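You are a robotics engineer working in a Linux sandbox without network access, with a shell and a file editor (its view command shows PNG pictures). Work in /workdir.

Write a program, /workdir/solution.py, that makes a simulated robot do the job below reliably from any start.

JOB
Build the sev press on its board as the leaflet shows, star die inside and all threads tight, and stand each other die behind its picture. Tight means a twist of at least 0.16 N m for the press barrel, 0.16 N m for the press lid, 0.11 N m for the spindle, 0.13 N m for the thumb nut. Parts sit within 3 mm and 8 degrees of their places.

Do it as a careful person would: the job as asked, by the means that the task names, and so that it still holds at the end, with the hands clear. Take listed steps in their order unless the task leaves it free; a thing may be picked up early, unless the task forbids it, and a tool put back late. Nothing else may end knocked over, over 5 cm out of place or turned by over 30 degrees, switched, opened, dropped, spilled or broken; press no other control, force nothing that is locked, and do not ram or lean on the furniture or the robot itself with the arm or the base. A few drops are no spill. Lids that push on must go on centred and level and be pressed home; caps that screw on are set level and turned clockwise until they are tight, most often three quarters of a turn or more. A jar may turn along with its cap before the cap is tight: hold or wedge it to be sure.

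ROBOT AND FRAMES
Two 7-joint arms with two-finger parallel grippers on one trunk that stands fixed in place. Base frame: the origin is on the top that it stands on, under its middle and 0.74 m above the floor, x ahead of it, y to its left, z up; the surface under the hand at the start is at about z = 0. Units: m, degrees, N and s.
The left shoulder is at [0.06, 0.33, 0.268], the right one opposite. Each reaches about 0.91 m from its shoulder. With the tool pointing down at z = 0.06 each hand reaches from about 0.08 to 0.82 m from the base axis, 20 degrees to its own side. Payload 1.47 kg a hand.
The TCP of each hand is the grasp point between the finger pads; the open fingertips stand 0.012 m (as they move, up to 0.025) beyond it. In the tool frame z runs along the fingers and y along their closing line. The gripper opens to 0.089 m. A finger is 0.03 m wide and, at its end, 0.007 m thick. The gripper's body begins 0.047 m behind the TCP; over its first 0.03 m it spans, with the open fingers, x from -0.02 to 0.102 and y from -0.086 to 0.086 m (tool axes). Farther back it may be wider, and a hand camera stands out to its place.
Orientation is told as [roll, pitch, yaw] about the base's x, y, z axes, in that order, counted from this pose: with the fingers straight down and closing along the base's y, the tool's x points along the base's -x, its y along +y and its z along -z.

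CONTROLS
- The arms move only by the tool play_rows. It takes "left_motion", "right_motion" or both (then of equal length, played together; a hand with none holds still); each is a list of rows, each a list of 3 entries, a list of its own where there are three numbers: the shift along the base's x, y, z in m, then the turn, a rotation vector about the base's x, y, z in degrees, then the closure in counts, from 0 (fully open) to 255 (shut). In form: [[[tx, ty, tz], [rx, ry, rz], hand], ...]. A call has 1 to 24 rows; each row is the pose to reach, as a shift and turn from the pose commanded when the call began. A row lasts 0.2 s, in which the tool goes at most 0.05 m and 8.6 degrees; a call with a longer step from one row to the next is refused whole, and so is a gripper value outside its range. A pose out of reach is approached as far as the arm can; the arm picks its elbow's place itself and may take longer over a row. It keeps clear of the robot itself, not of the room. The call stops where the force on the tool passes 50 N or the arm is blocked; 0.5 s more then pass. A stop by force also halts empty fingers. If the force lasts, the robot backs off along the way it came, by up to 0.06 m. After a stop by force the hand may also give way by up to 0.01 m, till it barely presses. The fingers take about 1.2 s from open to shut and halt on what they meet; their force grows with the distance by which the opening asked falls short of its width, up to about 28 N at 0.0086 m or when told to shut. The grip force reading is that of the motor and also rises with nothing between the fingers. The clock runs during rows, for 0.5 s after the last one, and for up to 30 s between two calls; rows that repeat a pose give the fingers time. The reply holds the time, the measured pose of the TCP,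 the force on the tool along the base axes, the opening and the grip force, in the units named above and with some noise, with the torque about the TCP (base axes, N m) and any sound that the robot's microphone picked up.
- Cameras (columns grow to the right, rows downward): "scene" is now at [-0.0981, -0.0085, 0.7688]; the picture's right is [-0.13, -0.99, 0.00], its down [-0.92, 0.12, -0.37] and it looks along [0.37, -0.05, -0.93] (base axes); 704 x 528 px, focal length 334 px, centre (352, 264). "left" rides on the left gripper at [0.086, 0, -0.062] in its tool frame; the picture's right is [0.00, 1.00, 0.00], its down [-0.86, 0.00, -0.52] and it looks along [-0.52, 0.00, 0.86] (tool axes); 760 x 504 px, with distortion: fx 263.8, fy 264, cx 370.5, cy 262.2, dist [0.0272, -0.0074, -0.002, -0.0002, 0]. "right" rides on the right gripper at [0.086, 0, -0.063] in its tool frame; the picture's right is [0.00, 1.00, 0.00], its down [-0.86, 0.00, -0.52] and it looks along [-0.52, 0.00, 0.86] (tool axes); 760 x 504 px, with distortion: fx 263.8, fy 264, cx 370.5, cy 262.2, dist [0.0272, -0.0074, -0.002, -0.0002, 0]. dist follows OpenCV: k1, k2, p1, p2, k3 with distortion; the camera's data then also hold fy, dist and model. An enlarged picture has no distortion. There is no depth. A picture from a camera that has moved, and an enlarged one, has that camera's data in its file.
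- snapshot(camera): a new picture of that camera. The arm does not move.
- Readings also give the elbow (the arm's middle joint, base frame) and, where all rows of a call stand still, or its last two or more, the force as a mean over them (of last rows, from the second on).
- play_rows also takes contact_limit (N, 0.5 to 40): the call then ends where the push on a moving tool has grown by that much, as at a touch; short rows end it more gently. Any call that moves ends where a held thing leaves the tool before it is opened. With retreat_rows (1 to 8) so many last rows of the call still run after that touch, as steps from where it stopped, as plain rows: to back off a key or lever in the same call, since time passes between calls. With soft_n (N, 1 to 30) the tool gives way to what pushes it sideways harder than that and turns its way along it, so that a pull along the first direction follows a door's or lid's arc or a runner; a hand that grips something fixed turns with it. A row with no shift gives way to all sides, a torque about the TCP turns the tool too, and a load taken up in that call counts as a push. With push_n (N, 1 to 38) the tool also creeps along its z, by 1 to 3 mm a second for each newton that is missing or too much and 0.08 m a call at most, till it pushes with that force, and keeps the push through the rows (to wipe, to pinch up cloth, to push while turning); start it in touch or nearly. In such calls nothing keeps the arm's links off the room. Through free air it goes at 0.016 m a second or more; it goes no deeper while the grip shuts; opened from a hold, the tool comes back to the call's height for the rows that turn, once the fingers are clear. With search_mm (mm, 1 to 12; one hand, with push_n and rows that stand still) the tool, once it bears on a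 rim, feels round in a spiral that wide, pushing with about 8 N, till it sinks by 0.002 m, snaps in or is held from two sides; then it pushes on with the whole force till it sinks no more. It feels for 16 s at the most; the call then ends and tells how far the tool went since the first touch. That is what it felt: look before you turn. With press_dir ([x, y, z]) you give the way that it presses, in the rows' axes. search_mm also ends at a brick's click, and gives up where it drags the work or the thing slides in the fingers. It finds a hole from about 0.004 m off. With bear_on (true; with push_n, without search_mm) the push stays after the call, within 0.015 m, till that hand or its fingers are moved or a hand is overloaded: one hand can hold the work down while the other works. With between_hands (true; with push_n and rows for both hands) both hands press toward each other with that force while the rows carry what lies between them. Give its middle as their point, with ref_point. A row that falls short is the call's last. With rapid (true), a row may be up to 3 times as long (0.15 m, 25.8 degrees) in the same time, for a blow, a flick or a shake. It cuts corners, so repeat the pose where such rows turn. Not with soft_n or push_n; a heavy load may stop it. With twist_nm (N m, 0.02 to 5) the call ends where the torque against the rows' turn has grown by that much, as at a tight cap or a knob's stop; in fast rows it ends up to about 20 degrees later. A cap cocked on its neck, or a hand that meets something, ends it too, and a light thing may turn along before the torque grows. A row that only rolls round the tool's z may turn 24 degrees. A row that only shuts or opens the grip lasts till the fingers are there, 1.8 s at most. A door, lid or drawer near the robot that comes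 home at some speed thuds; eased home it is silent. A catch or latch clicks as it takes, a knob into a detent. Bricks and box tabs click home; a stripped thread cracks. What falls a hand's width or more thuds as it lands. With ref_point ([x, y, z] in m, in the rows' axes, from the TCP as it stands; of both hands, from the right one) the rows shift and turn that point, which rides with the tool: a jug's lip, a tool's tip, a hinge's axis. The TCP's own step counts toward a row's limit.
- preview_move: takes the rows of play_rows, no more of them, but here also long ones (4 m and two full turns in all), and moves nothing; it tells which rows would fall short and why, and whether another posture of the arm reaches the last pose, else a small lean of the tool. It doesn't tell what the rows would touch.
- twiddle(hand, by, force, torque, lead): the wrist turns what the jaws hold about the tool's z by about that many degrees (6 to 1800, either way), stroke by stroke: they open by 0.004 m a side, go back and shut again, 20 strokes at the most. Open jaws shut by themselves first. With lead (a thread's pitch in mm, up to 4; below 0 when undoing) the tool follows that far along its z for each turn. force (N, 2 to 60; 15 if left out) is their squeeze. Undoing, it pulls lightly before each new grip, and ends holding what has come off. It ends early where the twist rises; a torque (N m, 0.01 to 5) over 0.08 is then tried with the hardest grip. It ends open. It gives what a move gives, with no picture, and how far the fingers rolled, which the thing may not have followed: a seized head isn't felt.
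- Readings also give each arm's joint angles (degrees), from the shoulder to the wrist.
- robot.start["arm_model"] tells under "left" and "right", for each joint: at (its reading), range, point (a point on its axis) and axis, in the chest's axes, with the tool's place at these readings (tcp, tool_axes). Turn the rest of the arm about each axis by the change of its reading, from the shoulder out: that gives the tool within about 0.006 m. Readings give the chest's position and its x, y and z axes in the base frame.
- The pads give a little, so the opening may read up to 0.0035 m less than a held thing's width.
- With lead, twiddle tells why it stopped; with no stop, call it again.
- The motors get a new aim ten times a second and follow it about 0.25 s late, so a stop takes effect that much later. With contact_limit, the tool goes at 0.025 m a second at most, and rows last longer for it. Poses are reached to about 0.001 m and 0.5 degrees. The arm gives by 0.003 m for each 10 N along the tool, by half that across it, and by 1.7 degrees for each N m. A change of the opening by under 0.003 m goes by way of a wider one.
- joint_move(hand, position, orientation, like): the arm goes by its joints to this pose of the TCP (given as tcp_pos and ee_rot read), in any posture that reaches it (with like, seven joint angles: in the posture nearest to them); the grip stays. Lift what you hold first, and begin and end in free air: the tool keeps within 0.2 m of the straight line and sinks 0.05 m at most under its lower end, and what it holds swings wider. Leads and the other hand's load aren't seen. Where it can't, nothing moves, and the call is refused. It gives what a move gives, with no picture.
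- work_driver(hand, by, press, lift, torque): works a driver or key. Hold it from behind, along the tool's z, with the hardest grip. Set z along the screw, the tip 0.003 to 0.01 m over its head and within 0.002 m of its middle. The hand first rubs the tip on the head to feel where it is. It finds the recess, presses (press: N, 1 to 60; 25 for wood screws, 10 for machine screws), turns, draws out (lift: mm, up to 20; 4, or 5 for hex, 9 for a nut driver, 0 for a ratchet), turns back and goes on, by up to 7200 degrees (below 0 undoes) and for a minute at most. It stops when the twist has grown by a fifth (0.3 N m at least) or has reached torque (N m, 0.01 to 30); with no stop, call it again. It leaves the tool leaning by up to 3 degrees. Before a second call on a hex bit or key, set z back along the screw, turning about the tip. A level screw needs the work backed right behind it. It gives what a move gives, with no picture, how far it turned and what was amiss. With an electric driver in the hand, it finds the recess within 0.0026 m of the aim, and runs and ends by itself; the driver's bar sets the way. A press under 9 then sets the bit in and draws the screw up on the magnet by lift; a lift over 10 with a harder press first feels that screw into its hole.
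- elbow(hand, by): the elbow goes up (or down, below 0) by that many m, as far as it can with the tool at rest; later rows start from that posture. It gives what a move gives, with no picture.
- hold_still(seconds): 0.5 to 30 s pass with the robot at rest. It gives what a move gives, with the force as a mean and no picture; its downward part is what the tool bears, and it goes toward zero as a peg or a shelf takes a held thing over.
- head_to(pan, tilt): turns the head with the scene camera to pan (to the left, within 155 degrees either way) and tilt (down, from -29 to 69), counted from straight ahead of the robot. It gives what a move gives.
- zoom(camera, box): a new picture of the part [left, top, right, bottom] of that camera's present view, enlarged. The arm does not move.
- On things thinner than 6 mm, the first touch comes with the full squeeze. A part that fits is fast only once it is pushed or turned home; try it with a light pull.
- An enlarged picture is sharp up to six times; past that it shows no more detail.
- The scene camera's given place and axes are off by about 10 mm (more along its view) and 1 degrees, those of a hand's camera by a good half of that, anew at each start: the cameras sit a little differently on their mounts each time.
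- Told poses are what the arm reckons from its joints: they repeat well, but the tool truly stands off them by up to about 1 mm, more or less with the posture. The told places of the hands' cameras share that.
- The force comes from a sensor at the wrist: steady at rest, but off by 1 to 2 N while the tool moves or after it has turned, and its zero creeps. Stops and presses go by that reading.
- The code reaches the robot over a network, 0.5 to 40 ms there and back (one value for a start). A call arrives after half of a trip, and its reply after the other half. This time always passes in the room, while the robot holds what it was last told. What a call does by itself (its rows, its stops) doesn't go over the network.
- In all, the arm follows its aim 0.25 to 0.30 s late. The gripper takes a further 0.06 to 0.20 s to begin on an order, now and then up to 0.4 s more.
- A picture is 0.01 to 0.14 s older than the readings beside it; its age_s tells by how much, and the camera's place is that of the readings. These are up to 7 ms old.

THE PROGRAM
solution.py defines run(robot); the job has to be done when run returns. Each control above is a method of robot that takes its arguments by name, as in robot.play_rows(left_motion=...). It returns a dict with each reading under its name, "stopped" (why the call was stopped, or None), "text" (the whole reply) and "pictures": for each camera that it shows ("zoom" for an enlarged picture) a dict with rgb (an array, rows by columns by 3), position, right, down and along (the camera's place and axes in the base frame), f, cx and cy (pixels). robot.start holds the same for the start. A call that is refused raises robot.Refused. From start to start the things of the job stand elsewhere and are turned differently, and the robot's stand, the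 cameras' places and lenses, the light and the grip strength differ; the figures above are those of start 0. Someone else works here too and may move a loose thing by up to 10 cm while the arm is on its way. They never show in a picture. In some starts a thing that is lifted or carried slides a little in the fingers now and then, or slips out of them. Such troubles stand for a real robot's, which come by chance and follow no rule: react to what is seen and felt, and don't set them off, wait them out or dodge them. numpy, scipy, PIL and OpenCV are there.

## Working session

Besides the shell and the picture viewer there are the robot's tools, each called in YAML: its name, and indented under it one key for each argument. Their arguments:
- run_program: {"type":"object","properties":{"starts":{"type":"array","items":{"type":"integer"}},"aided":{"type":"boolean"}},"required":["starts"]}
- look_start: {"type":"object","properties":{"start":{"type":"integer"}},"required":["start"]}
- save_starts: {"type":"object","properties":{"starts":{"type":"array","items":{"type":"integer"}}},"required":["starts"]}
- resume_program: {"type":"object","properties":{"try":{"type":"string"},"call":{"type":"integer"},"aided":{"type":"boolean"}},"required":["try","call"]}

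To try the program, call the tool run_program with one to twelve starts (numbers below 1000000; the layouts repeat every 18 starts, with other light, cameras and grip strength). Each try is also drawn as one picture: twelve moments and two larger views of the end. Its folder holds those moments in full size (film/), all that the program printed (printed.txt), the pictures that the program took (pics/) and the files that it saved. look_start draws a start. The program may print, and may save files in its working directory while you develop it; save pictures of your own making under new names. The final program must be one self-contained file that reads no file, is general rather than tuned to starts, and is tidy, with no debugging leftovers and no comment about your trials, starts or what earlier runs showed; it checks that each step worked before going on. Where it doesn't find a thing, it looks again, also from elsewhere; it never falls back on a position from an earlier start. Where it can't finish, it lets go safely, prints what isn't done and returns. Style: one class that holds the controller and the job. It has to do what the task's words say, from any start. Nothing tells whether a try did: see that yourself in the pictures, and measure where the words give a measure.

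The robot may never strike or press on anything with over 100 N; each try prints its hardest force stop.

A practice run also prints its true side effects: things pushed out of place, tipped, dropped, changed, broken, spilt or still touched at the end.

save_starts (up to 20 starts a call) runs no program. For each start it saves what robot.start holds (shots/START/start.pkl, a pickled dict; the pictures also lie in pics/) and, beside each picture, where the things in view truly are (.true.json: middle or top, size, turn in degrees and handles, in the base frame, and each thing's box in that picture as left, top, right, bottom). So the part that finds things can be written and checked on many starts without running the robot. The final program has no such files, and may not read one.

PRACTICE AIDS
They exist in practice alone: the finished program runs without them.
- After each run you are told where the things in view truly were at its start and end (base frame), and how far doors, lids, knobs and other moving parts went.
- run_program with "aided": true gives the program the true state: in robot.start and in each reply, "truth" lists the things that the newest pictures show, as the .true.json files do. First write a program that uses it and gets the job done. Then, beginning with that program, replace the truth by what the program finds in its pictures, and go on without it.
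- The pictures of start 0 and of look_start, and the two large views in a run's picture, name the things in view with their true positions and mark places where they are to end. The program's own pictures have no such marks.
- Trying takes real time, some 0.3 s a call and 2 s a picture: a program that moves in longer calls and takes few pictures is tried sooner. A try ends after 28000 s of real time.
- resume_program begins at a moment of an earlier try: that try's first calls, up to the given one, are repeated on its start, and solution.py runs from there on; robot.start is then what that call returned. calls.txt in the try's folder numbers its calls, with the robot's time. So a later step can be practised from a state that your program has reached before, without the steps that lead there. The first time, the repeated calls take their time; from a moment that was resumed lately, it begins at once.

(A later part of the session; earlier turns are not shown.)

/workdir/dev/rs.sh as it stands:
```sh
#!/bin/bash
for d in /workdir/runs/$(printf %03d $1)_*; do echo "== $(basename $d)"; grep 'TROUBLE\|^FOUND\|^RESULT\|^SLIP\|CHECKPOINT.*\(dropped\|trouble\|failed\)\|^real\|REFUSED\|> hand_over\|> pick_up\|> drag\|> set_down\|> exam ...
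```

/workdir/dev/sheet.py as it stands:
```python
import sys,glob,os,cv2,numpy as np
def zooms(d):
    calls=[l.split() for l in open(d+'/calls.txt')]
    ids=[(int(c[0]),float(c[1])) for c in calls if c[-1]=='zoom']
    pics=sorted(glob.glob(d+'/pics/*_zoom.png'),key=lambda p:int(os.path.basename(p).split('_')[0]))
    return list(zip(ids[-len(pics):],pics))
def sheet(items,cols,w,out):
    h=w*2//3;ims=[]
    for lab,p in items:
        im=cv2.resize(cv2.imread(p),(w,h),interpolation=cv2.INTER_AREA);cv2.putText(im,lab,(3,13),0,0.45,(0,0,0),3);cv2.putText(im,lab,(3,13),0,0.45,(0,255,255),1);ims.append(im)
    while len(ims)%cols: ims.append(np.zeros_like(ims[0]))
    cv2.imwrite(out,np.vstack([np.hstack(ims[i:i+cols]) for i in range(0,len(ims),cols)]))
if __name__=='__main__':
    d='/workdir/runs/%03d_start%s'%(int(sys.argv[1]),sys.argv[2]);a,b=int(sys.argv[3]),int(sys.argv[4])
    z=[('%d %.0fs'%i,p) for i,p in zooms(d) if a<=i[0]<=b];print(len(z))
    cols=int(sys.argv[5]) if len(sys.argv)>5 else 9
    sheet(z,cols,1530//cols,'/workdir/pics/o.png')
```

```bash
cd /workdir; dev/rs.sh 52; for k in 92 93 96 97 100 122; do echo "== $k"; grep -n "> put_aside\|< put_aside\|> fit \|joint" runs/052_start$k/out.txt | awk '/> fit/{f=$0;n=0;next} /put_aside/{print f " :: " $0} /joint/ && /\/2[0-9]\.[0-9] q/{print f " HELD " substr($0,1,70)}' | cut -c1-150; done; grep -n -i "stopp.*force\|force.*stop\|50 N" runs/052_start92/out.txt | cut -c1-400
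```

```text
== 052_start100
slipped;173;PRINT Setback: the three hole die slipped out of the fingers.;ex;PRINT The barrel is tight at 0.29 N m.;slipped;355;PRINT Setback: the lid slipped out of the fingers.;ex;pick;hand_over right;PRINT The lid is tight at 0.27 N m.;PRINT The spindle is tight at 0.19 N m.;slipped;528;PRINT Setback: the thumb nut slipped out of the fingers.;2 ex;pick;set_down left;ex;pick;set_down left;ex;PRINT The thumb nut is tight at 0.21 N m.;DONE;real 1886;
== 052_start122
slipped;118;PRINT Setback: the coarse die slipped out of the fingers.;ex;pick;hand_over right;PRINT The barrel is tight at 0.28 N m.;PRINT The lid is tight at 0.25 N m.;PRINT The spindle is tight at 0.18 N m.;slipped;447;PRINT Setback: the cross handle slipped out of the fingers.;ex;PRINT The thumb nut is tight at 0.19 N m.;DONE;real 1585;
== 052_start92
TROUBLE star die ('the right arm fell short');189;PRINT Setback: the right arm fell short.;set_down right [[1.03 right (320.0 -480.0 64.5 y-135.0 t-0.0,-0.0) [(320.0 -480.0 24.5 y-135.0 t-0.0,-0.0) (320.0 -480.0 94.5 y-135.0 t-0.0,-0.0)]]];pick;TROUBLE star die ('the fingers missed the star die');224;PRINT Setback: the fingers missed the star die.;ex;pick;set_down right [[0.5629 right (320.0 -480.0 64.5 y-45.0 t0.0,-0.0) [(320.0 -480.0 24.5 y-45.0 t0.0,-0.0) (320.0 -480.0 94.5 y-45.0 t0.0,-0.0)]]];pick;PRINT The barrel is tight at 0.25 N m.;set_down left [[0.5834 left (360.0 320.0 127.3 y-2.6 t-0.1,-0.2) [(360.0 320.0 87.3 y-2.6 t-0.1,-0.2) (360.1 320.3 157.3 y-2.6 t-0.1,-0.2)]]];PRINT The lid is tight at 0.24 N m.;PRINT The spindle is tight at 0.19 N m.;PRINT The thumb nut is tight at 0.21 N m.;DONE;real 1763;
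== 052_start93
TROUBLE ribbon die ('the left arm fell short');107;PRINT Setback: the left arm fell short.;set_down right [[1.251 right (320.0 -560.0 64.6 y-135.0 t-0.0,-0.0) [(320.0 -560.0 24.6 y-135.0 t-0.0,-0.0) (320.0 -560.0 94.6 y-135.0 t-0.0,-0.0)]]];pick;PRINT The barrel is tight at 0.26 N m.;PRINT The lid is tight at 0.26 N m.;PRINT The spindle is tight at 0.19 N m.;PRINT The thumb nut is tight at 0.18 N m.;DONE;real 1392;
== 052_start96
slipped;99;PRINT Setback: the coarse die slipped out of the fingers.;ex;pick;hand_over left;set_down left [[0.5703 left (360.0 360.0 123.8 y-3.0 t-0.1,-0.3) [(360.0 360.0 83.8 y-3.0 t-0.1,-0.3) (360.1 360.3 153.8 y-3.0 t-0.1,-0.3)]]];PRINT The barrel is tight at 0.26 N m.;set_down left [[0.2948 left (320.0 440.0 63.8 y28.6 t0.3,0.1) [(320.0 440.0 23.8 y28.6 t0.3,0.1) (319.6 439.9 93.8 y28.6 t0.3,0.1)]]];PRINT The lid is tight at 0.23 N m.;PRINT The spindle is tight at 0.18 N m.;set_down left [[0.3111 left (320.0 240.0 72.1 y-13.5 t0.1,0.0) [(320.0 240.0 32.1 y-13.5 t0.1,0.0) (319.9 240.0 102.1 y-13.5 t0.1,0.0)]]];PRINT The thumb nut is tight at 0.17 N m.;DONE;real 1735;
== 052_start97
set_down right [[1.35 right (400.0 -480.0 64.5 y90.0 t0.0,0.0) [(400.0 -480.0 24.5 y90.0 t0.0,0.0) (400.0 -480.0 94.5 y90.0 t0.0,0.0)]]];pick;PRINT The barrel is tight at 0.27 N m.;PRINT The lid is tight at 0.24 N m.;PRINT The spindle is tight at 0.19 N m.;PRINT The thumb nut is tight at 0.18 N m.;DONE;real 1343;
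== 92
366:> fit star die :: 391: > put_aside right
366:> fit star die :: 398: < put_aside True
418:> fit star die :: 445: > put_aside right
418:> fit star die :: 452: < put_aside True
563:> fit piston :: 610: > put_aside left
563:> fit piston :: 617: < put_aside True
== 93
357:> fit star die :: 383: > put_aside right
357:> fit star die :: 390: < put_aside True
== 96
451:> fit press barrel :: 498: > put_aside left
451:> fit press barrel :: 505: < put_aside True
623:> fit press lid :: 649: > put_aside left
623:> fit press lid :: 656: < put_aside True
859:> fit thumb nut :: 904: > put_aside left
859:> fit thumb nut :: 911: < put_aside True
== 97
338:> fit star die :: 364: > put_aside right
338:> fit star die :: 371: < put_aside True
== 100
172:> fit coarse die :: 202: > put_aside right
172:> fit coarse die :: 214: < put_aside False
640:> fit press lid HELD 679:  #398 t633.5 joint r  p[340.2, -461.0, 350.0] r[-0.1, 0.2, 155.1]
902:> fit thumb nut HELD 969:  #604 t1088.0 joint l  p[340.1, 459.5, 349.6] r[0.1, 0.0, -154.9]
== 122
145:> fit coarse die :: 173: > put_aside right
145:> fit coarse die :: 181: < put_aside True
125:  #71 t111.6 play_ l13 {'contact_limit': 4} p[339.6, -27.1, 74.9] r[-0.4, 0.2, 68.7] F[0.1, 0.4, 0.7] Tz0.01 w3.3/25.0 q[-13, 26, 66, 130, -35, 44, -34] stopped in row 4 (left hand): the force on the tool changed by as much as was asked; the commanded pose now lies on the row's line, as far along as the tool got
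178:  #96 t147.5 play_ l13 {'contact_limit': 4} p[314.6, -88.8, 60.1] r[-0.2, -0.1, 68.7] F[-0.1, 0.2, 0.5] Tz0.0 w3.3/24.6 q[4, 33, 58, 121, -40, 47, -25] stopped in row 11 (left hand): the force on the tool changed by as much as was asked; the commanded pose now lies on the row's line, as far along as the tool got
226:  #121 t183.7 play_ r13 {'contact_limit': 4} p[286.1, -5.6, 60.3] r[-0.1, -0.1, -112.0] F[0.0, -0.3, 0.3] Tz0.01 w3.3/24.9 q[4, 6, 50, 144, -9, 32, -6] stopped in row 11 (right hand): the force on the tool changed by as much as was asked; the commanded pose now lies on the row's line, as far along as the tool got
274:  #146 t217.3 play_ l13 {'contact_limit': 4} p[261.4, -67.9, 59.8] r[-0.3, -0.4, 68.7] F[0.0, -0.3, 0.4] Tz0.0 w3.3/24.5 q[-4, 31, 68, 131, -43, 45, -17] stopped in row 11 (left hand): the force on the tool changed by as much as was asked; the commanded pose now lies on the row's line, as far along as the tool got
323:  #171 t245.5 play_ l10 {'contact_limit': 4} p[335.2, 70.8, 54.4] r[0.1, -0.2, 128.8] F[-0.1, -0.1, -1.2] Tz0.01 w59.1/28.1 q[-45, 65, 90, 141, -74, 71, 42] stopped in row 4 (left hand): the force on the tool changed by as much as was asked; the commanded pose now lies on the row's line, as far along as the tool got
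409:  #224 t355.9 play_ r2  p[318.6, -479.9, 23.9] r[-0.2, -0.3, 165.7] F[-1.55, 0.48, 6.91] Tz0.02 w0.0/21.3 q[-21, -4, -9, 164, -2, 21, -15] stops so far: 1, the hardest at 50 N stopped in row 2 (right hand): the force on the tool passed its limit at 50 N (the readings are from after the stop); the commanded pose is now the measured one
416:  #227 t357.3 play_ r2  p[319.1, -479.5, 24.9] r[-0.2, -0.2, 165.8] F[-0.12, 1.22, 2.59] Tz0.0 w11.6/0.1 q[-21, -4, -9, 164, -2, 21, -15] stops so far: 1, the hardest at 50 N
417:  #228 t358.8 play_ r5  p[318.8, -480.5, 83.8] r[-0.2, -0.2, 165.7] F[-0.14, -0.2, -0.06] Tz0.0 w11.9/0.1 q[-22, -18, -9, 162, -4, 36, -13] stops so far: 1, the hardest at 50 N
422:  #229 t360.8 play_ r2  p[318.9, -480.5, 83.7] r[-0.2, -0.2, 165.7] F[0.04, -0.49, -0.21] Tz0.0 w79.2/0.1 q[-22, -18, -9, 162, -4, 36, -13] stops so far: 1, the hardest at 50 N
423:  #231 t363.3 play_ r10  p[319.1, -480.5, 174.9] r[0.1, 0.1, 150.1] F[-0.12, 0.36, -0.37] Tz-0.01 w79.2/0.1 q[-26, -31, -4, 154, -3, 56, 2] stops so far: 1, the hardest at 50 N
424:  #234 t367.0 play_ r15  p[319.5, -480.8, 174.9] r[0.2, 0.1, 60.1] F[-0.16, -0.38, -0.16] Tz0.0 w79.2/0.0 q[-43, -31, 12, 154, 7, 57, 84] stops so far: 1, the hardest at 50 N
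425:  #237 t372.4 play_ r24  p[319.4, -480.7, 175.0] r[0.2, 0.3, -120.1] F[-0.3, -0.3, 0.2] Tz0.0 w79.2/0.1 q[-8, -33, -22, 154, -14, 58, -79] stops so far: 1, the hardest at 50 N
426:  #238 t373.6 play_ r3  p[319.4, -480.7, 174.9] r[0.1, 0.2, -120.2] F[-0.19, -0.35, -0.22] Tz0.0 w79.2/0.1 q[-8, -33, -22, 154, -14, 58, -78] stops so far: 1, the hardest at 50 N
430:  #241 t387.1 play_ r5  p[319.1, -480.0, 350.3] r[0.3, 0.3, -120.1] F[0.1, -0.2, 0.0] Tz0.01 w79.2/0.1 q[-6, -37, -17, 128, -10, 88, -79] stops so far: 1, the hardest at 50 N
431:  #242 t391.8 joint r  p[309.1, -490.7, 349.6] r[0.0, 0.2, 135.4] F[0.0, -0.2, -0.4] Tz0.0 w79.2/0.0 q[52, -22, -63, 105, 160, -86, -143] stops so far: 1, the hardest at 50 N
432:  #243 t393.2 play_ r2  p[309.1, -490.7, 349.5] r[0.0, 0.2, 135.3] F[0.12, -0.28, -0.25] Tz0.01 w68.3/0.0 q[52, -22, -63, 105, 160, -86, -143] stops so far: 1, the hardest at 50 N
433:  #245 t396.7 play_ r15  p[239.6, -446.8, 101.8] r[0.0, -0.3, 135.3] F[0.09, -0.28, -0.83] Tz0.0 w68.3/0.1 q[43, -22, -63, 150, 151, -44, -132] stops so far: 1, the hardest at 50 N
435:  #247 t397.8 play_ r2  p[239.6, -446.8, 101.9] r[0.0, -0.3, 135.3] F[-0.31, -0.09, -0.21] Tz0.0 w68.3/0.1 q[43, -22, -63, 150, 151, -44, -132] stops so far: 1, the hardest at 50 N
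437:  #248 t402.4 play_ r20 {'contact_limit': 6} p[240.7, -447.3, 21.5] r[0.0, 0.4, 135.8] F[0.43, -0.01, -0.28] Tz0.0 w68.3/0.1 q[82, -17, -102, 154, 141, -27, -121] stops so far: 1, the hardest at 50 N
438:  #249 t404.4 play_ r2  p[242.3, -446.9, 23.0] r[-0.1, 0.1, 135.9] F[0.14, 0.73, 6.4] Tz0.0 w50.8/27.7 q[81, -17, -102, 154, 141, -28, -122] stops so far: 1, the hardest at 50 N
440:  #250 t406.5 play_ r8  p[241.2, -447.0, 51.4] r[-0.1, 0.1, 135.9] F[0.03, 0.15, -0.39] Tz0.0 w50.8/27.6 q[64, -16, -85, 152, 149, -32, -131] stops so far: 1, the hardest at 50 N
447:  #254 t418.0 play_ r8  p[320.0, -480.3, 64.7] r[-0.2, -0.3, 134.9] F[0.31, -0.36, -0.53] Tz-0.01 w50.8/27.6 q[91, -28, -108, 135, 140, -43, -123] stops so far: 1, the hardest at 50 N
448:  #255 t420.9 play_ r12 {'contact_limit': 3} p[320.2, -481.0, 23.4] r[0.1, 0.0, 134.9] F[-0.02, 0.25, -0.2] Tz0.0 w50.8/28.2 q[100, -30, -117, 137, 133, -38, -115] stops so far: 1, the hardest at 50 N
449:  #256 t422.3 play_ r2  p[320.2, -481.0, 23.4] r[0.1, 0.0, 134.9] F[0.06, 0.1, -0.19] Tz0.0 w62.4/0.0 q[100, -30, -117, 137, 133, -38, -115] stops so far: 1, the hardest at 50 N
450:  #257 t425.0 play_ r11  p[320.2, -480.2, 93.5] r[0.1, 0.0, 134.9] F[0.09, 0.32, -0.24] Tz-0.01 w62.4/0.0 q[85, -24, -102, 134, 146, -46, -127] stops so far: 1, the hardest at 50 N
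453:  #259 t426.9 play_ r7  p[320.3, -480.0, 350.4] r[0.1, 0.0, 135.0] F[0.4, 0.2, 0.1] Tz0.0 w62.4/0.1 q[60, -24, -66, 104, 158, -87, -138] stops so far: 1, the hardest at 50 N
454:  #260 t431.7 joint r  p[339.8, -460.3, 350.0] r[-0.2, 0.2, 155.0] F[0.4, 0.0, 0.0] Tz-0.01 w62.4/0.0 q[-24, -33, 0, 127, 0, 86, 0] stops so far: 1, the hardest at 50 N
457:  #261 t438.6 play_ r2  p[340.0, -460.3, 350.1] r[-0.1, 0.2, 155.1] F[0.51, 0.12, 0.05] Tz0.0 w68.3/0.0 q[-24, -33, 0, 127, 0, 86, 0] stops so far: 1, the hardest at 50 N
458:  #263 t442.0 play_ r14  p[319.9, -480.6, 101.2] r[0.0, -0.2, 135.0] F[0.42, 0.12, -0.58] Tz0.0 w68.3/0.1 q[-29, -21, -1, 161, 0, 40, 15] stops so far: 1, the hardest at 50 N
460:  #265 t443.1 play_ r2  p[320.0, -480.6, 101.2] r[0.0, -0.2, 135.0] F[0.12, 0.44, -0.36] Tz-0.01 w68.3/0.0 q[-29, -21, -1, 161, 0, 40, 15] stops so far: 1, the hardest at 50 N
462:  #266 t447.4 play_ r19 {'contact_limit': 6} p[319.4, -481.3, 21.3] r[0.1, -0.2, 134.9] F[0.19, -0.1, 0.16] Tz0.0 w68.3/0.1 q[-29, -3, -1, 163, 0, 20, 15] stops so far: 1, the hardest at 50 N
463:  #267 t449.5 play_ r2  p[319.3, -481.4, 22.9] r[0.0, -0.1, 135.0] F[0.14, 0.46, 2.53] Tz0.0 w50.8/27.4 q[-29, -4, -1, 163, 0, 20, 15] stops so far: 1, the hardest at 50 N
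465:  #268 t451.6 play_ r8  p[319.1, -481.4, 51.5] r[0.0, -0.1, 135.0] F[0.08, -0.2, -0.39] Tz0.0 w50.8/26.7 q[-29, -11, -1, 163, 0, 28, 15] stops so far: 1, the hardest at 50 N
472:  #271 t457.5 play_ r24  p[330.7, 75.9, 165.8] r[0.3, 0.0, -109.5] F[0.1, 0.1, -0.7] Tz0.01 w50.8/27.3 q[21, 9, 37, 119, -7, 54, -9] stops so far: 1, the hardest at 50 N
473:  #272 t459.2 play_ r6  p[330.7, 75.3, 85.9] r[0.2, -0.1, -109.7] F[0.41, -0.18, -0.58] Tz0.01 w50.8/26.8 q[23, 18, 34, 123, -15, 43, -3] stops so far: 1, the hardest at 50 N
480:  #276 t461.4 play_ r6 {'contact_limit': 5} p[329.2, 75.0, 71.8] r[0.0, 0.4, -111.6] F[-0.39, 0.14, -0.68] Tz0.0 w50.8/27.4 q[24, 19, 33, 124, -16, 40, 0] stops so far: 1, the hardest at 50 N
483:  #279 t463.2 play_ r5 {'contact_limit': 5} p[329.7, 76.1, 62.9] r[-0.2, -0.3, -111.6] F[0.1, 0.31, -0.67] Tz0.0 w50.8/27.3 q[25, 21, 32, 123, -17, 40, 0] stops so far: 1, the hardest at 50 N
484:  #280 t464.7 play_ r5 {'contact_limit': 4} p[329.7, 76.2, 59.5] r[0.0, 0.4, -111.6] F[0.3, -0.09, -0.04] Tz0.0 w50.8/27.6 q[25, 21, 32, 124, -18, 39, 1] stops so far: 1, the hardest at 50 N
489:  #281 t465.9 play_ r2  p[329.8, 76.2, 59.5] r[0.0, 0.4, -111.6] F[0.1, -0.16, 0.26] Tz0.0 w59.7/0.1 q[25, 21, 32, 124, -18, 39, 1] stops so far: 1, the hardest at 50 N
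490:  #282 t467.8 play_ r7  p[329.1, 75.9, 104.7] r[0.0, 0.4, -111.6] F[-0.14, -0.25, 0.52] Tz0.01 w59.7/0.0 q[23, 15, 35, 123, -12, 45, -3] stops so far: 1, the hardest at 50 N
503:  #286 t470.2 play_ r7  p[329.1, 75.4, 349.7] r[-0.1, 0.5, -111.5] F[0.2, -0.4, 0.4] Tz-0.01 w59.7/0.0 q[20, 2, 37, 96, -1, 83, -11] stops so far: 1, the hardest at 50 N
504:  #287 t471.9 joint r  p[339.4, -460.2, 349.6] r[0.0, 0.0, 154.7] F[0.0, -0.1, -0.1] Tz0.0 w59.7/0.0 q[-24, -33, 0, 127, 0, 86, 1] stops so far: 1, the hardest at 50 N
505:  #289 t475.9 play_ l17  p[487.5, 342.0, 144.5] r[-0.2, 0.0, -168.9] F[-0.58, 0.3, -0.74] Tz0.01 w67.7/0.0 q[-14, -2, 13, 133, 0, 48, 9] stops so far: 1, the hardest at 50 N
508:  #291 t477.5 play_ l5  p[486.4, 342.2, 122.1] r[-0.2, -0.1, -169.4] F[-0.42, 0.13, -0.45] Tz0.02 w67.7/0.1 q[-14, 1, 13, 135, 0, 44, 9] stops so far: 1, the hardest at 50 N
510:  #293 t479.2 play_ l5  p[487.1, 342.2, 117.3] r[-0.2, -0.1, -168.9] F[-0.45, -0.04, -0.49] Tz0.01 w67.7/0.0 q[-14, 2, 13, 135, -1, 44, 10] stops so far: 1, the hardest at 50 N
512:  #294 t481.7 play_ l10 {'contact_limit': 6} p[487.1, 342.1, 84.1] r[0.1, 0.1, -168.7] F[0.08, 0.14, -0.21] Tz0.0 w67.7/0.1 q[-14, 6, 12, 137, -2, 38, 11] stops so far: 1, the hardest at 50 N
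513:  #295 t483.7 play_ l2  p[487.2, 342.2, 84.2] r[0.1, 0.1, -168.7] F[0.03, 0.39, -0.06] Tz-0.01 w51.5/27.9 q[-14, 6, 12, 137, -2, 38, 11] stops so far: 1, the hardest at 50 N
517:  #297 t486.0 play_ l8  p[487.6, 341.8, 114.0] r[0.1, 0.1, -168.7] F[-0.06, -0.01, -2.05] Tz0.0 w51.5/28.1 q[-14, 2, 12, 135, 0, 43, 10] stops so far: 1, the hardest at 50 N
524:  #300 t490.5 play_ l18  p[328.8, 74.1, 145.3] r[0.0, -0.1, -171.7] F[0.2, 0.14, -2.38] Tz0.01 w51.5/27.7 q[4, -16, 39, 144, 13, 49, 42] stops so far: 1, the hardest at 50 N
531:  #304 t492.9 play_ l6 {'contact_limit': 5} p[330.3, 74.3, 132.6] r[0.0, -0.1, -170.7] F[0.31, 0.06, -1.99] Tz0.0 w51.5/27.4 q[3, -14, 40, 145, 12, 46, 43] stops so far: 1, the hardest at 50 N
534:  #307 t494.8 play_ l5 {'contact_limit': 5} p[329.7, 74.2, 122.8] r[0.0, -0.1, -170.7] F[-0.34, 0.22, -2.14] Tz0.0 w51.5/27.3 q[3, -12, 41, 146, 11, 44, 44] stops so far: 1, the hardest at 50 N
535:  #308 t496.9 play_ l10 {'contact_limit': 4} p[329.7, 74.2, 112.7] r[0.1, 0.0, -170.7] F[1.2, -0.5, -2.7] Tz0.02 w51.2/27.5 q[3, -10, 41, 146, 10, 42, 45] stops so far: 1, the hardest at 50 N stopped in row 8 (left hand): the force on the tool changed by as much as was asked; the commanded pose now lies on the row's line, as far along as the tool got
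541:  #309 t568.2 twidd l {'by': 1080, 'force': 20, 'torque': 0.08, 'lead': 2} p[330.2, 74.8, 107.5] r[0.3, 0.8, 78.6] F[0.75, -0.12, -0.03] Tz-0.01 w65.3/0.1 q[26, -8, 17, 147, 5, 40, -62] stops so far: 1, the hardest at 50 N fingers rolled: 1036.0 strokes: 8 stopped: the twist at the wrist rose to the torque asked for
< truncated lines 94-163 >
....2] F[-0.01, 0.36, 0.43] Tz0.0 w43.6/0.1 q[-14, -31, 6, 161, 4, 50, -7] stops so far: 1, the hardest at 50 N
757:  #448 t817.4 play_ r10 {'contact_limit': 6} p[340.9, -367.2, 104.7] r[0.1, -0.1, 176.2] F[0.19, -0.1, -0.05] Tz0.0 w43.6/0.1 q[-14, -26, 7, 164, 4, 42, -7] stops so far: 1, the hardest at 50 N
758:  #449 t818.9 play_ r2  p[341.2, -367.3, 104.9] r[0.1, 0.0, 176.1] F[0.4, -0.12, 0.15] Tz0.0 w22.1/27.4 q[-14, -26, 7, 164, 4, 42, -7] stops so far: 1, the hardest at 50 N
762:  #451 t821.7 play_ r11  p[341.2, -367.1, 149.8] r[0.1, 0.0, 176.2] F[0.32, -0.41, -0.98] Tz0.0 w22.1/27.8 q[-13, -32, 6, 160, 4, 52, -7] stops so far: 1, the hardest at 50 N
769:  #454 t827.3 play_ r24  p[330.8, 52.0, 275.2] r[0.3, 0.4, -27.6] F[0.8, -0.7, -0.7] Tz0.0 w22.1/27.5 q[33, -2, 21, 112, 1, 70, -99] stops so far: 1, the hardest at 50 N
770:  #455 t828.8 play_ r5  p[330.8, 73.6, 249.7] r[0.0, 0.2, -19.4] F[0.4, -0.31, -1.46] Tz0.0 w22.1/27.9 q[34, 3, 23, 110, -1, 67, -104] stops so far: 1, the hardest at 50 N
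777:  #459 t831.0 play_ r6 {'contact_limit': 5} p[328.8, 73.7, 236.0] r[0.0, 0.2, -20.2] F[-0.22, -0.12, -0.58] Tz0.0 w22.1/28.4 q[34, 3, 23, 112, -1, 65, -103] stops so far: 1, the hardest at 50 N
780:  #462 t832.7 play_ r5 {'contact_limit': 5} p[329.8, 74.9, 226.9] r[0.0, 0.2, -20.7] F[0.16, -0.24, -0.99] Tz0.0 w22.1/27.8 q[34, 4, 23, 113, -1, 64, -102] stops so far: 1, the hardest at 50 N
781:  #463 t835.9 play_ r16 {'contact_limit': 4} p[328.7, 74.2, 205.3] r[0.0, 0.2, -20.7] F[-1.0, 1.1, 0.7] Tz-0.01 w22.1/28.2 q[34, 5, 23, 116, -2, 60, -102] stops so far: 1, the hardest at 50 N stopped in row 13 (right hand): the force on the tool changed by as much as was asked; the commanded pose now lies on the row's line, as far along as the tool got
787:  #464 t899.3 twidd r {'by': 1080, 'force': 20, 'torque': 0.08, 'lead': 4} p[329.5, 74.3, 191.8] r[0.1, -0.2, 159.3] F[-0.42, 1.24, 0.12] Tz0.0 w33.7/0.1 q[34, 6, 23, 117, -2, 58, 79] stops so far: 1, the hardest at 50 N fingers rolled: 1080.0 strokes: 7
788:  #465 t900.3 play_ r2  p[329.5, 74.3, 191.8] r[0.1, -0.2, 159.3] F[-0.36, 1.21, 0.11] Tz-0.01 w33.7/0.1 q[34, 6, 23, 117, -2, 58, 79] stops so far: 1, the hardest at 50 N
791:  #468 t901.9 play_ r4 {'contact_limit': 6} p[329.6, 73.4, 191.9] r[0.1, -0.2, 159.3] F[-0.12, 0.11, 0.07] Tz0.0 w33.7/0.1 q[34, 6, 23, 117, -2, 58, 79] stops so far: 1, the hardest at 50 N
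792:  #469 t937.0 twidd r {'by': 787.0, 'force': 20, 'torque': 0.08, 'lead': 4} p[329.3, 74.4, 187.7] r[0.2, -0.1, -133.1] F[-0.04, -0.01, 0.07] Tz-0.01 w32.7/0.1 q[30, 6, 27, 117, -4, 57, 12] stops so far: 1, the hardest at 50 N fingers rolled: 329.0 strokes: 4 stopped: the twist at the wrist rose to the torque asked for
793:  #470 t938.6 play_ r2  p[329.3, 74.4, 187.6] r[0.2, -0.1, -133.1] F[0.05, 0.0, -0.15] Tz0.0 w33.7/0.1 q[30, 6, 27, 117, -4, 57, 12] stops so far: 1, the hardest at 50 N
796:  #473 t940.3 play_ r4 {'contact_limit': 6} p[329.3, 74.4, 187.6] r[0.2, -0.1, -133.1] F[-0.03, 0.09, 0.02] Tz-0.01 w33.7/0.1 q[30, 6, 27, 117, -4, 57, 12] stops so far: 1, the hardest at 50 N
799:  #474 t941.6 play_ r2  p[329.3, 74.7, 188.7] r[0.2, -0.1, -133.2] F[-0.14, 0.09, 0.34] Tz-0.05 w22.1/27.9 q[30, 6, 27, 117, -4, 58, 12] stops so far: 1, the hardest at 50 N
800:  #475 t942.8 play_ r3  p[329.3, 74.8, 188.7] r[0.2, 0.0, -134.4] F[0.07, 0.17, 0.6] Tz0.09 w22.1/27.8 q[30, 6, 27, 117, -4, 58, 14] stops so far: 1, the hardest at 50 N
801:  #476 t943.9 play_ r3  p[329.2, 74.8, 188.7] r[0.2, -0.1, -135.6] F[-0.01, 0.06, 0.35] Tz0.18 w22.1/27.6 q[30, 6, 27, 117, -4, 58, 15] stops so far: 1, the hardest at 50 N
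803:  #477 t945.0 play_ r2  p[329.2, 74.8, 188.3] r[0.2, -0.1, -136.1] F[0.07, 0.1, -0.04] Tz0.0 w33.7/0.1 q[30, 6, 27, 117, -4, 58, 15] stops so far: 1, the hardest at 50 N
804:  #478 t947.0 play_ r7  p[329.3, 74.5, 233.4] r[0.2, 0.0, -136.1] F[-0.44, 0.04, 0.43] Tz0.0 w33.7/0.2 q[30, 3, 27, 112, -2, 65, 14] stops so far: 1, the hardest at 50 N
819:  #484 t949.1 play_ r3  p[329.1, 74.6, 350.4] r[0.2, 0.0, -136.1] F[-0.3, -0.3, 0.7] Tz0.01 w33.7/0.0 q[30, 2, 27, 95, -1, 84, 13] stops so far: 1, the hardest at 50 N
820:  #485 t951.0 joint r  p[340.0, -460.8, 349.8] r[-0.2, -0.1, 155.0] F[-0.1, 0.2, 0.4] Tz0.0 w33.7/0.0 q[-24, -33, 0, 127, 0, 86, 0] stops so far: 1, the hardest at 50 N
821:  #486 t952.6 play_ l2  p[340.3, 459.7, 350.3] r[-0.2, 0.1, -155.2] F[-0.11, -0.06, -0.08] Tz0.0 w43.6/0.1 q[-24, -33, 0, 127, 0, 86, 0] stops so far: 1, the hardest at 50 N
822:  #488 t956.5 play_ l17  p[323.2, 194.3, 140.6] r[-0.1, 0.0, -177.6] F[0.02, -0.25, -0.25] Tz0.01 w43.6/0.0 q[-6, -33, 34, 158, 22, 53, 12] stops so far: 1, the hardest at 50 N
825:  #490 t958.8 play_ l8  p[324.5, 193.7, 47.3] r[-0.1, 0.0, -177.6] F[0.11, 0.06, -0.28] Tz0.01 w43.6/0.0 q[-11, -13, 43, 163, 19, 28, 16] stops so far: 1, the hardest at 50 N
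827:  #492 t960.5 play_ l5  p[323.4, 193.4, 42.4] r[-0.1, 0.0, -177.1] F[-0.15, -0.1, -0.28] Tz0.0 w43.6/0.0 q[-12, -12, 43, 164, 18, 27, 17] stops so far: 1, the hardest at 50 N
829:  #493 t962.2 play_ l6 {'contact_limit': 6} p[324.4, 194.4, 29.6] r[-0.1, 0.0, -177.1] F[-0.43, 0.16, 0.09] Tz0.0 w43.6/0.0 q[-14, -8, 45, 164, 15, 23, 20] stops so far: 1, the hardest at 50 N
830:  #494 t963.8 play_ l2  p[324.5, 194.6, 29.7] r[0.3, 0.0, -177.0] F[-0.15, 0.03, 0.67] Tz-0.01 w22.1/27.5 q[-14, -8, 44, 164, 16, 23, 19] stops so far: 1, the hardest at 50 N
834:  #496 t966.0 play_ l8  p[324.4, 194.4, 60.0] r[0.3, 0.0, -177.0] F[-0.45, 0.14, -0.57] Tz0.0 w22.1/28.4 q[-9, -17, 41, 163, 22, 32, 14] stops so far: 1, the hardest at 50 N
841:  #499 t971.6 play_ l24  p[330.0, 73.6, 272.9] r[0.3, 0.1, 74.1] F[-0.2, 0.3, 0.1] Tz-0.02 w22.1/28.0 q[19, -22, 21, 130, 8, 71, -70] stops so far: 1, the hardest at 50 N
842:  #500 t972.9 play_ l4  p[330.1, 73.9, 248.0] r[0.2, 0.0, 74.0] F[0.17, 0.1, -0.44] Tz-0.02 w22.1/28.1 q[19, -21, 21, 133, 8, 67, -70] stops so far: 1, the hardest at 50 N
850:  #504 t975.2 play_ l6 {'contact_limit': 5} p[330.4, 73.6, 234.0] r[0.5, -1.0, 74.5] F[-0.06, 0.06, -1.1] Tz0.0 w22.1/27.5 q[19, -20, 22, 134, 7, 65, -68] stops so far: 1, the hardest at 50 N
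853:  #507 t977.2 play_ l5 {'contact_limit': 5} p[330.3, 73.7, 225.9] r[0.0, -1.5, 74.5] F[-0.07, -0.11, -0.75] Tz0.0 w22.1/27.7 q[19, -20, 23, 135, 7, 64, -68] stops so far: 1, the hardest at 50 N
854:  #508 t980.2 play_ l15 {'contact_limit': 4} p[330.1, 72.6, 204.4] r[0.5, -1.4, 74.5] F[0.4, -0.1, 0.1] Tz0.0 w22.1/28.0 q[19, -18, 23, 137, 7, 60, -67] stops so far: 1, the hardest at 50 N stopped in row 13 (left hand): the force on the tool changed by as much as was asked; the commanded pose now lies on the row's line, as far along as the tool got
859:  #509 t981.8 play_ l2  p[330.1, 72.6, 204.3] r[0.5, -1.4, 74.5] F[0.25, -0.2, -0.08] Tz0.0 w31.7/0.0 q[19, -18, 23, 137, 7, 60, -67] stops so far: 1, the hardest at 50 N
860:  #510 t983.7 play_ l7  p[329.9, 72.5, 249.7] r[0.5, -1.4, 74.5] F[-0.02, 0.09, 0.01] Tz0.0 w31.7/0.0 q[20, -20, 22, 132, 7, 68, -68] stops so far: 1, the hardest at 50 N
873:  #514 t985.7 play_ l3  p[330.3, 72.7, 350.1] r[0.4, -1.4, 74.5] F[0.1, -0.1, 0.1] Tz0.0 w31.7/0.1 q[19, -21, 20, 116, 6, 84, -68] stops so far: 1, the hardest at 50 N
874:  #515 t987.8 joint l  p[339.6, 460.0, 350.6] r[0.1, 0.2, -154.7] F[0.2, -0.6, 0.1] Tz0.01 w31.7/0.1 q[-24, -33, 0, 127, 0, 86, 1] stops so far: 1, the hardest at 50 N
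875:  #516 t988.9 play_ r2  p[340.4, -459.9, 349.8] r[-0.1, -0.1, 155.2] F[-0.43, -0.17, 0.08] Tz0.0 w39.6/0.0 q[-24, -33, 0, 126, 0, 86, 0] stops so far: 1, the hardest at 50 N
876:  #518 t994.2 play_ r24  p[257.7, 254.1, 140.2] r[0.2, 0.1, -103.3] F[-0.22, -0.27, -0.11] Tz0.01 w39.6/0.1 q[34, 45, 53, 84, -37, 69, 16] stops so far: 1, the hardest at 50 N
877:  #519 t995.0 play_ r1  p[257.7, 254.1, 140.4] r[0.2, 0.1, -103.3] F[-0.32, -0.4, 0.18] Tz0.0 w39.6/0.0 q[34, 45, 53, 84, -37, 69, 16] stops so far: 1, the hardest at 50 N
880:  #521 t997.2 play_ r8  p[256.8, 252.7, 51.5] r[0.2, 0.1, -103.3] F[-0.33, -0.05, 0.01] Tz0.0 w39.6/0.1 q[36, 51, 47, 88, -42, 59, 18] stops so far: 1, the hardest at 50 N
882:  #523 t998.8 play_ r5  p[256.9, 252.5, 46.6] r[0.2, 0.1, -103.3] F[-0.33, -0.21, 0.18] Tz0.0 w39.6/0.1 q[36, 52, 47, 88, -42, 59, 18] stops so far: 1, the hardest at 50 N
884:  #524 t1000.6 play_ r6 {'contact_limit': 6} p[256.6, 251.9, 32.1] r[-0.3, 0.0, -103.3] F[0.01, -0.07, -0.11] Tz0.01 w39.6/0.0 q[37, 53, 46, 89, -43, 57, 19] stops so far: 1, the hardest at 50 N
885:  #525 t1002.1 play_ r2  p[256.6, 251.9, 32.1] r[-0.3, 0.0, -103.3] F[0.12, 0.06, 0.13] Tz0.01 w24.8/27.6 q[37, 53, 46, 89, -43, 57, 19] stops so far: 1, the hardest at 50 N
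889:  #527 t1004.3 play_ r8  p[256.9, 251.8, 62.2] r[-0.3, 0.0, -103.3] F[0.19, -0.17, -0.76] Tz0.0 w24.8/28.1 q[35, 51, 49, 88, -42, 61, 18] stops so far: 1, the hardest at 50 N
896:  #530 t1009.1 play_ r20  p[330.7, 74.8, 254.7] r[-0.2, 0.0, -75.3] F[0.26, -0.06, -0.67] Tz0.0 w24.8/27.7 q[-21, 16, 84, 109, -16, 70, -36] stops so far: 1, the hardest at 50 N
903:  #534 t1011.4 play_ r6 {'contact_limit': 5} p[329.3, 74.2, 242.5] r[-0.3, -0.4, -75.8] F[-0.03, 0.0, -0.75] Tz0.0 w24.8/27.8 q[-20, 16, 83, 110, -17, 69, -35] stops so far: 1, the hardest at 50 N
906:  #537 t1013.2 play_ r5 {'contact_limit': 5} p[328.9, 75.6, 233.7] r[-0.3, -0.4, -76.3] F[0.16, -0.25, -0.22] Tz0.0 w24.8/28.3 q[-18, 17, 81, 111, -18, 68, -34] stops so far: 1, the hardest at 50 N
907:  #538 t1015.0 play_ r8 {'contact_limit': 4} p[329.8, 75.2, 227.6] r[-0.2, 0.0, -75.8] F[-0.3, -0.7, 0.9] Tz0.0 w24.8/28.3 q[-18, 17, 81, 112, -18, 66, -34] stops so far: 1, the hardest at 50 N stopped in row 6 (right hand): the force on the tool changed by as much as was asked; the commanded pose now lies on the row's line, as far along as the tool got
913:  #539 t1078.6 twidd r {'by': 1080, 'force': 20, 'torque': 0.08, 'lead': 1} p[329.5, 74.7, 224.4] r[0.6, 0.6, 103.9] F[0.21, 0.32, 0.38] Tz0.0 w37.6/0.0 q[26, 5, 31, 113, -3, 64, 134] stops so far: 1, the hardest at 50 N fingers rolled: 1080.0 strokes: 7
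914:  #540 t1079.5 play_ r2  p[329.5, 74.7, 224.4] r[0.6, 0.6, 103.9] F[0.22, 0.13, 0.47] Tz0.0 w34.7/0.0 q[26, 5, 31, 113, -3, 64, 134] stops so far: 1, the hardest at 50 N
917:  #543 t1081.2 play_ r4 {'contact_limit': 6} p[329.4, 74.5, 224.3] r[0.0, 0.2, 103.9] F[0.1, 0.21, -0.14] Tz-0.01 w34.7/0.0 q[26, 4, 31, 113, -2, 63, 134] stops so far: 1, the hardest at 50 N
918:  #544 t1143.8 twidd r {'by': 1080, 'force': 20, 'torque': 0.08, 'lead': 1} p[327.6, 73.5, 222.6] r[0.0, -0.1, 83.6] F[0.51, 0.27, -0.42] Tz0.0 w37.6/0.1 q[32, 3, 25, 114, -2, 63, 154] stops so far: 1, the hardest at 50 N fingers rolled: 920.0 strokes: 6
919:  #545 t1144.8 play_ r2  p[327.6, 73.5, 222.5] r[0.0, -0.1, 83.6] F[0.24, 0.14, -0.37] Tz0.0 w34.7/0.0 q[32, 3, 25, 114, -2, 63, 154] stops so far: 1, the hardest at 50 N
922:  #548 t1146.4 play_ r4 {'contact_limit': 6} p[329.2, 74.9, 221.4] r[0.0, -0.1, 83.6] F[0.22, 0.29, 0.33] Tz0.01 w34.7/0.0 q[32, 4, 25, 114, -2, 62, 154] stops so far: 1, the hardest at 50 N
923:  #549 t1182.5 twidd r {'by': 668.0, 'force': 20, 'torque': 0.08, 'lead': 1} p[329.2, 74.7, 220.7] r[0.8, 0.1, 142.0] F[0.1, 0.22, 0.39] Tz0.0 w37.6/0.1 q[31, 5, 26, 113, -2, 64, 96] stops so far: 1, the hardest at 50 N fingers rolled: 311.0 strokes: 4 stopped: the twist at the wrist rose to the torque asked for
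924:  #550 t1183.4 play_ r2  p[329.2, 74.7, 220.7] r[0.8, 0.1, 142.0] F[0.06, 0.23, 0.29] Tz0.0 w34.3/0.1 q[31, 5, 26, 113, -2, 64, 96] stops so far: 1, the hardest at 50 N
927:  #553 t1185.0 play_ r4 {'contact_limit': 6} p[329.1, 74.5, 220.6] r[0.1, 0.2, 142.0] F[0.04, 0.04, -0.03] Tz0.0 w34.3/0.0 q[31, 4, 26, 114, -2, 63, 96] stops so far: 1, the hardest at 50 N
930:  #554 t1186.6 play_ r2  p[328.7, 74.5, 220.4] r[-0.1, 0.1, 142.0] F[0.36, 0.14, 0.24] Tz-0.01 w24.8/27.9 q[31, 4, 26, 114, -2, 62, 96] stops so far: 1, the hardest at 50 N
931:  #555 t1187.7 play_ r3  p[328.6, 74.4, 220.4] r[0.0, 0.1, 140.9] F[-0.17, -0.06, 0.01] Tz0.07 w24.8/28.0 q[31, 4, 26, 114, -2, 62, 97] stops so far: 1, the hardest at 50 N
932:  #556 t1188.8 play_ r3  p[328.7, 74.6, 220.4] r[-0.1, 0.0, 139.2] F[0.25, 0.36, -0.04] Tz0.08 w24.8/27.8 q[31, 4, 26, 114, -2, 62, 99] stops so far: 1, the hardest at 50 N
933:  #557 t1190.0 play_ r3  p[328.7, 74.7, 220.4] r[-0.1, 0.1, 137.8] F[0.48, 0.36, 0.18] Tz0.08 w24.8/28.1 q[31, 4, 26, 114, -2, 62, 100] stops so far: 1, the hardest at 50 N
934:  #558 t1191.1 play_ r3  p[328.7, 74.7, 220.4] r[-0.1, 0.0, 136.5] F[0.24, 0.15, 0.18] Tz0.09 w24.8/27.8 q[31, 4, 26, 114, -2, 62, 101] stops so far: 1, the hardest at 50 N
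935:  #559 t1192.2 play_ r3  p[328.7, 74.8, 220.4] r[-0.1, 0.1, 134.9] F[0.15, 0.21, 0.11] Tz0.12 w24.8/27.6 q[31, 4, 26, 114, -2, 62, 103] stops so far: 1, the hardest at 50 N
936:  #560 t1193.3 play_ r3  p[328.7, 74.8, 220.4] r[0.0, 0.1, 133.5] F[0.26, 0.11, 0.29] Tz0.12 w24.8/27.7 q[31, 4, 26, 114, -2, 62, 104] stops so far: 1, the hardest at 50 N
937:  #561 t1194.5 play_ r3  p[328.7, 74.8, 220.4] r[-0.1, 0.1, 132.0] F[0.33, 0.81, 0.18] Tz0.16 w24.8/28.3 q[31, 4, 26, 114, -2, 62, 106] stops so far: 1, the hardest at 50 N
938:  #562 t1195.6 play_ r3  p[328.8, 74.8, 220.4] r[0.0, 0.1, 130.3] F[-0.1, 0.37, 0.15] Tz0.15 w24.8/27.7 q[31, 4, 26, 114, -2, 62, 108] stops so far: 1, the hardest at 50 N
939:  #563 t1196.7 play_ r3  p[328.7, 74.6, 220.4] r[-0.1, 0.0, 129.0] F[0.56, 1.26, 0.07] Tz0.14 w24.8/28.1 q[32, 4, 26, 114, -2, 62, 109] stops so far: 1, the hardest at 50 N
940:  #564 t1197.9 play_ r3  p[328.7, 74.8, 220.3] r[-0.1, 0.1, 127.3] F[0.07, 0.44, -0.03] Tz0.14 w24.8/27.6 q[32, 4, 26, 114, -2, 62, 111] stops so far: 1, the hardest at 50 N
941:  #565 t1199.0 play_ r3  p[328.8, 74.8, 220.3] r[-0.1, 0.1, 126.0] F[0.39, 0.36, 0.22] Tz0.13 w24.8/28.0 q[32, 4, 26, 114, -2, 62, 112] stops so far: 1, the hardest at 50 N
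942:  #566 t1200.1 play_ r3  p[328.8, 74.8, 220.3] r[-0.1, 0.1, 124.5] F[0.37, 0.33, 0.23] Tz0.17 w24.8/27.8 q[32, 4, 25, 114, -2, 62, 113] stops so far: 1, the hardest at 50 N
943:  #567 t1201.2 play_ r3  p[328.7, 74.6, 220.3] r[-0.1, 0.1, 123.1] F[0.41, 1.12, 0.16] Tz0.21 w24.8/28.1 q[32, 4, 25, 114, -2, 62, 115] stops so far: 1, the hardest at 50 N
945:  #568 t1202.4 play_ r2  p[328.7, 74.6, 220.3] r[-0.1, 0.1, 122.6] F[0.15, 0.06, 0.02] Tz0.0 w34.3/0.1 q[32, 4, 25, 114, -2, 62, 115] stops so far: 1, the hardest at 50 N
946:  #569 t1204.3 play_ r7  p[328.3, 74.7, 265.6] r[-0.1, 0.0, 122.6] F[0.07, -0.06, -0.12] Tz-0.01 w34.3/0.1 q[32, 2, 25, 109, -1, 70, 114] stops so far: 1, the hardest at 50 N
955:  #573 t1205.6 play_ r2  p[328.7, 74.0, 349.4] r[-0.2, 0.0, 122.7] F[-0.1, -0.2, -0.5] Tz0.0 w34.3/0.1 q[31, 2, 25, 96, -1, 83, 114] stops so far: 1, the hardest at 50 N
956:  #574 t1208.5 joint r  p[339.3, -459.9, 349.8] r[-0.1, 0.1, 155.1] F[-0.1, 0.1, 0.0] Tz0.0 w34.3/0.1 q[-24, -33, 0, 127, 0, 86, 0] stops so far: 1, the hardest at 50 N
```

```bash
cd /workdir; sed -n 385,436p runs/052_start92/out.txt | sed 's/stops so far.*//' | cut -c1-200; python3 dev/sheet.py 52 92 200 240 5
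```

```text
   > lift_off right star die (-0.4 0.3 20.1 y-59.5 t0.3,-0.3)
  #207 t316.2 play_ r8  p[261.6, -362.4, 74.9] r[-0.2, 0.3, 26.4] F[0.16, -0.09, -0.53] Tz0.0 w50.8/27.1 q[71, -19, -67, 154, 150, -38, 2]
    = measure v208 star die (261.5 -361.7 55.0 y-94.1 t0.0,-0.1) -> [(261.6 -361.6 54.9 y-94.0 t-0.1,-0.1) 0.9143]
  < take right
    TRUTH star die (261.6 -361.5 54.9 y-94.1 t0.0,-0.1) {'centre': [0.261, -0.363, 0.055], 'yaw': -94.0, 'tilt': 0, 'foot_top_z': [0.053, 0.056]}
 < fetch right
 > put_aside right
  > set_down right [[1.03 right (320.0 -480.0 64.5 y-135.0 t-0.0,-0.0) [(320.0 -480.0 24.5 y-135.0 t-0.0,-0.0) (320.0 -480.0 94.5 y-135.0 t-0.0,-0.0)]]]
  #211 t326.8 play_ r14  p[320.2, -480.5, 63.7] r[-0.3, 0.1, 45.1] F[0.55, -0.18, -0.94] Tz-0.01 w50.8/26.9 q[86, -36, -99, 138, 129, -48, -21]
  #212 t329.8 play_ r12 {'contact_limit': 3} p[319.9, -480.7, 23.5] r[0.1, -0.2, 45.1] F[0.01, -0.01, -0.26] Tz0.0 w50.8/27.1 q[94, -38, -108, 139, 123, -43, -16]
  #213 t331.1 play_ r2  p[320.0, -480.7, 23.4] r[0.1, -0.2, 45.1] F[0.06, 0.01, -0.19] Tz0.0 w62.4/0.1 q[94, -38, -108, 139, 123, -43, -16]
  #214 t333.8 play_ r11  p[320.3, -481.0, 93.7] r[0.1, -0.2, 45.1] F[0.05, 0.21, 0.28] Tz0.0 w62.4/0.1 q[81, -35, -93, 136, 134, -53, -25]
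  > settle star die (319.8 -479.6 1.8 y-75.4 t-0.1,-0.6)
 < put_aside True
  #216 t335.8 play_ r7  p[320.0, -480.9, 349.4] r[0.0, -0.4, 45.2] F[-0.2, 0.2, -0.1] Tz0.0 w62.4/0.0 q[69, -35, -64, 106, 149, -91, -36]
  #217 t341.0 joint r  p[339.9, -460.4, 349.8] r[0.0, 0.3, 154.9] F[-0.1, 0.5, 0.2] Tz0.0 w62.4/0.1 q[-24, -33, 0, 127, 0, 86, 0]
 > fetch star die
  > pick_up star die
  #218 t345.0 play_ r2  p[340.1, -460.3, 349.8] r[0.1, 0.1, 154.9] F[-0.04, 0.41, -0.02] Tz0.0 w68.3/0.1 q[-24, -33, 0, 127, 0, 86, 0]
  #220 t348.4 play_ r14  p[320.0, -480.1, 101.9] r[0.1, -0.2, 164.7] F[0.28, 0.38, -0.06] Tz0.0 w68.3/0.1 q[-23, -21, -8, 161, -4, 41, -11]
   = measure v221 star die (319.8 -479.6 1.5 y-75.4 t0.0,0.0) -> [(318.8 -479.7 1.9 y-74.5 t0.0,-0.0) 0.9444]
  #222 t349.4 play_ r2  p[320.0, -480.1, 101.9] r[0.1, -0.2, 164.7] F[-0.05, 0.57, 0.18] Tz0.0 w68.3/0.1 q[-23, -21, -8, 161, -4, 41, -11]
   > close_in right star die (0.0 0.0 20.0 y60.0 t0.0,0.0) 50.8
  #223 t353.9 play_ r20 {'contact_limit': 6} p[319.0, -480.2, 20.9] r[-0.1, -0.1, 165.6] F[-0.25, -0.06, -0.09] Tz0.0 w68.3/0.1 q[-21, -4, -9, 164, -2, 20, -15]
  #224 t355.9 play_ r2  p[318.6, -479.9, 23.9] r[-0.2, -0.3, 165.7] F[-1.55, 0.48, 6.91] Tz0.02 w0.0/21.3 q[-21, -4, -9, 164, -2, 21, -15] 
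TROUBLE star die LookupError('the fingers missed the star die')

CHECKPOINT 224 trouble real 502
    TRUTH star die None {'centre': [0.24, -0.448, 0.002], 'yaw': -74.0, 'tilt': 0, 'foot_top_z': [0.0, 0.003]}
PRINT Setback: the fingers missed the star die.
> let_go
  #227 t357.3 play_ r2  p[319.1, -479.5, 24.9] r[-0.2, -0.2, 165.8] F[-0.12, 1.22, 2.59] Tz0.0 w11.6/0.1 q[-21, -4, -9, 164, -2, 21, -15] 
  #228 t358.8 play_ r5  p[318.8, -480.5, 83.8] r[-0.2, -0.2, 165.7] F[-0.14, -0.2, -0.06] Tz0.0 w11.9/0.1 q[-22, -18, -9, 162, -4, 36, -13] 
> fit star die
 > fetch star die
  > hunt star die
   > examine star die [ 0.3188 -0.4797  0.015 ] 0.09
  #229 t360.8 play_ r2  p[318.9, -480.5, 83.7] r[-0.2, -0.2, 165.7] F[0.04, -0.49, -0.21] Tz0.0 w79.2/0.1 q[-22, -18, -9, 162, -4, 36, -13] 
  #231 t363.3 play_ r10  p[319.1, -480.5, 174.9] r[0.1, 0.1, 150.1] F[-0.12, 0.36, -0.37] Tz-0.01 w79.2/0.1 q[-26, -31, -4, 154, -3, 56, 2] 
  #234 t367.0 play_ r15  p[319.5, -480.8, 174.9] r[0.2, 0.1, 60.1] F[-0.16, -0.38, -0.16] Tz0.0 w79.2/0.0 q[-43, -31, 12, 154, 7, 57, 84] 
  #237 t372.4 play_ r24  p[319.4, -480.7, 175.0] r[0.2, 0.3, -120.1] F[-0.3, -0.3, 0.2] Tz0.0 w79.2/0.1 q[-8, -33, -22, 154, -14, 58, -79] 
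  #238 t373.6 play_ r3  p[319.4, -480.7, 174.9] r[0.1, 0.2, -120.2] F[-0.19, -0.35, -0.22] Tz0.0 w79.2/0.1 q[-8, -33, -22, 154, -14, 58, -78] 
   < examine [0.898 (239.6 -445.8 2.2 y-74.6 t0.3,0.6) [ 0.2471 -0.4479  0.0155]]
   > settle star die (239.6 -445.8 2.2 y-74.6 t0.3,0.6)
  > pick_up star die
  #241 t387.1 play_ r5  p[319.1, -480.0, 350.3] r[0.3, 0.3, -120.1] F[0.1, -0.2, 0.0] Tz0.01 w79.2/0.1 q[-6, -37, -17, 128, -10, 88, -79] 
  #242 t391.8 joint r  p[309.1, -490.7, 349.6] r[0.0, 0.2, 135.4] F[0.0, -0.2, -0.4] Tz0.0 w79.2/0.0 q[52, -22, -63, 105, 160, -86, -143] 
  #243 t393.2 play_ r2  p[309.1, -490.7, 349.5] r[0.0, 0.2, 135.3] F[0.12, -0.28, -0.25] Tz0.01 w68.3/0.0 q[52, -22, -63, 105, 160, -86, -143] 
  #245 t396.7 play_ r15  p[239.6, -446.8, 101.8] r[0.0, -0.3, 135.3] F[0.09, -0.28, -0.83] Tz0.0 w68.3/0.1 q[43, -22, -63, 150, 151, -44, -132] 
   = measure v246 star die (239.6 -445.8 1.5 y-74.6 t0.0,0.0) -> [(241.2 -447.1 1.9 y-74.5 t-0.0,-0.0) 0.9439]
  #247 t397.8 play_ r2  p[239.6, -446.8, 101.9] r[0.0, -0.3, 135.3] F[-0.31, -0.09, -0.21] Tz0.0 w68.3/0.1 q[43, -22, -63, 150, 151, -44, -132] 
   > close_in right star die (0.0 0.0 20.0 y30.0 t0.0,0.0) 50.8
10
```

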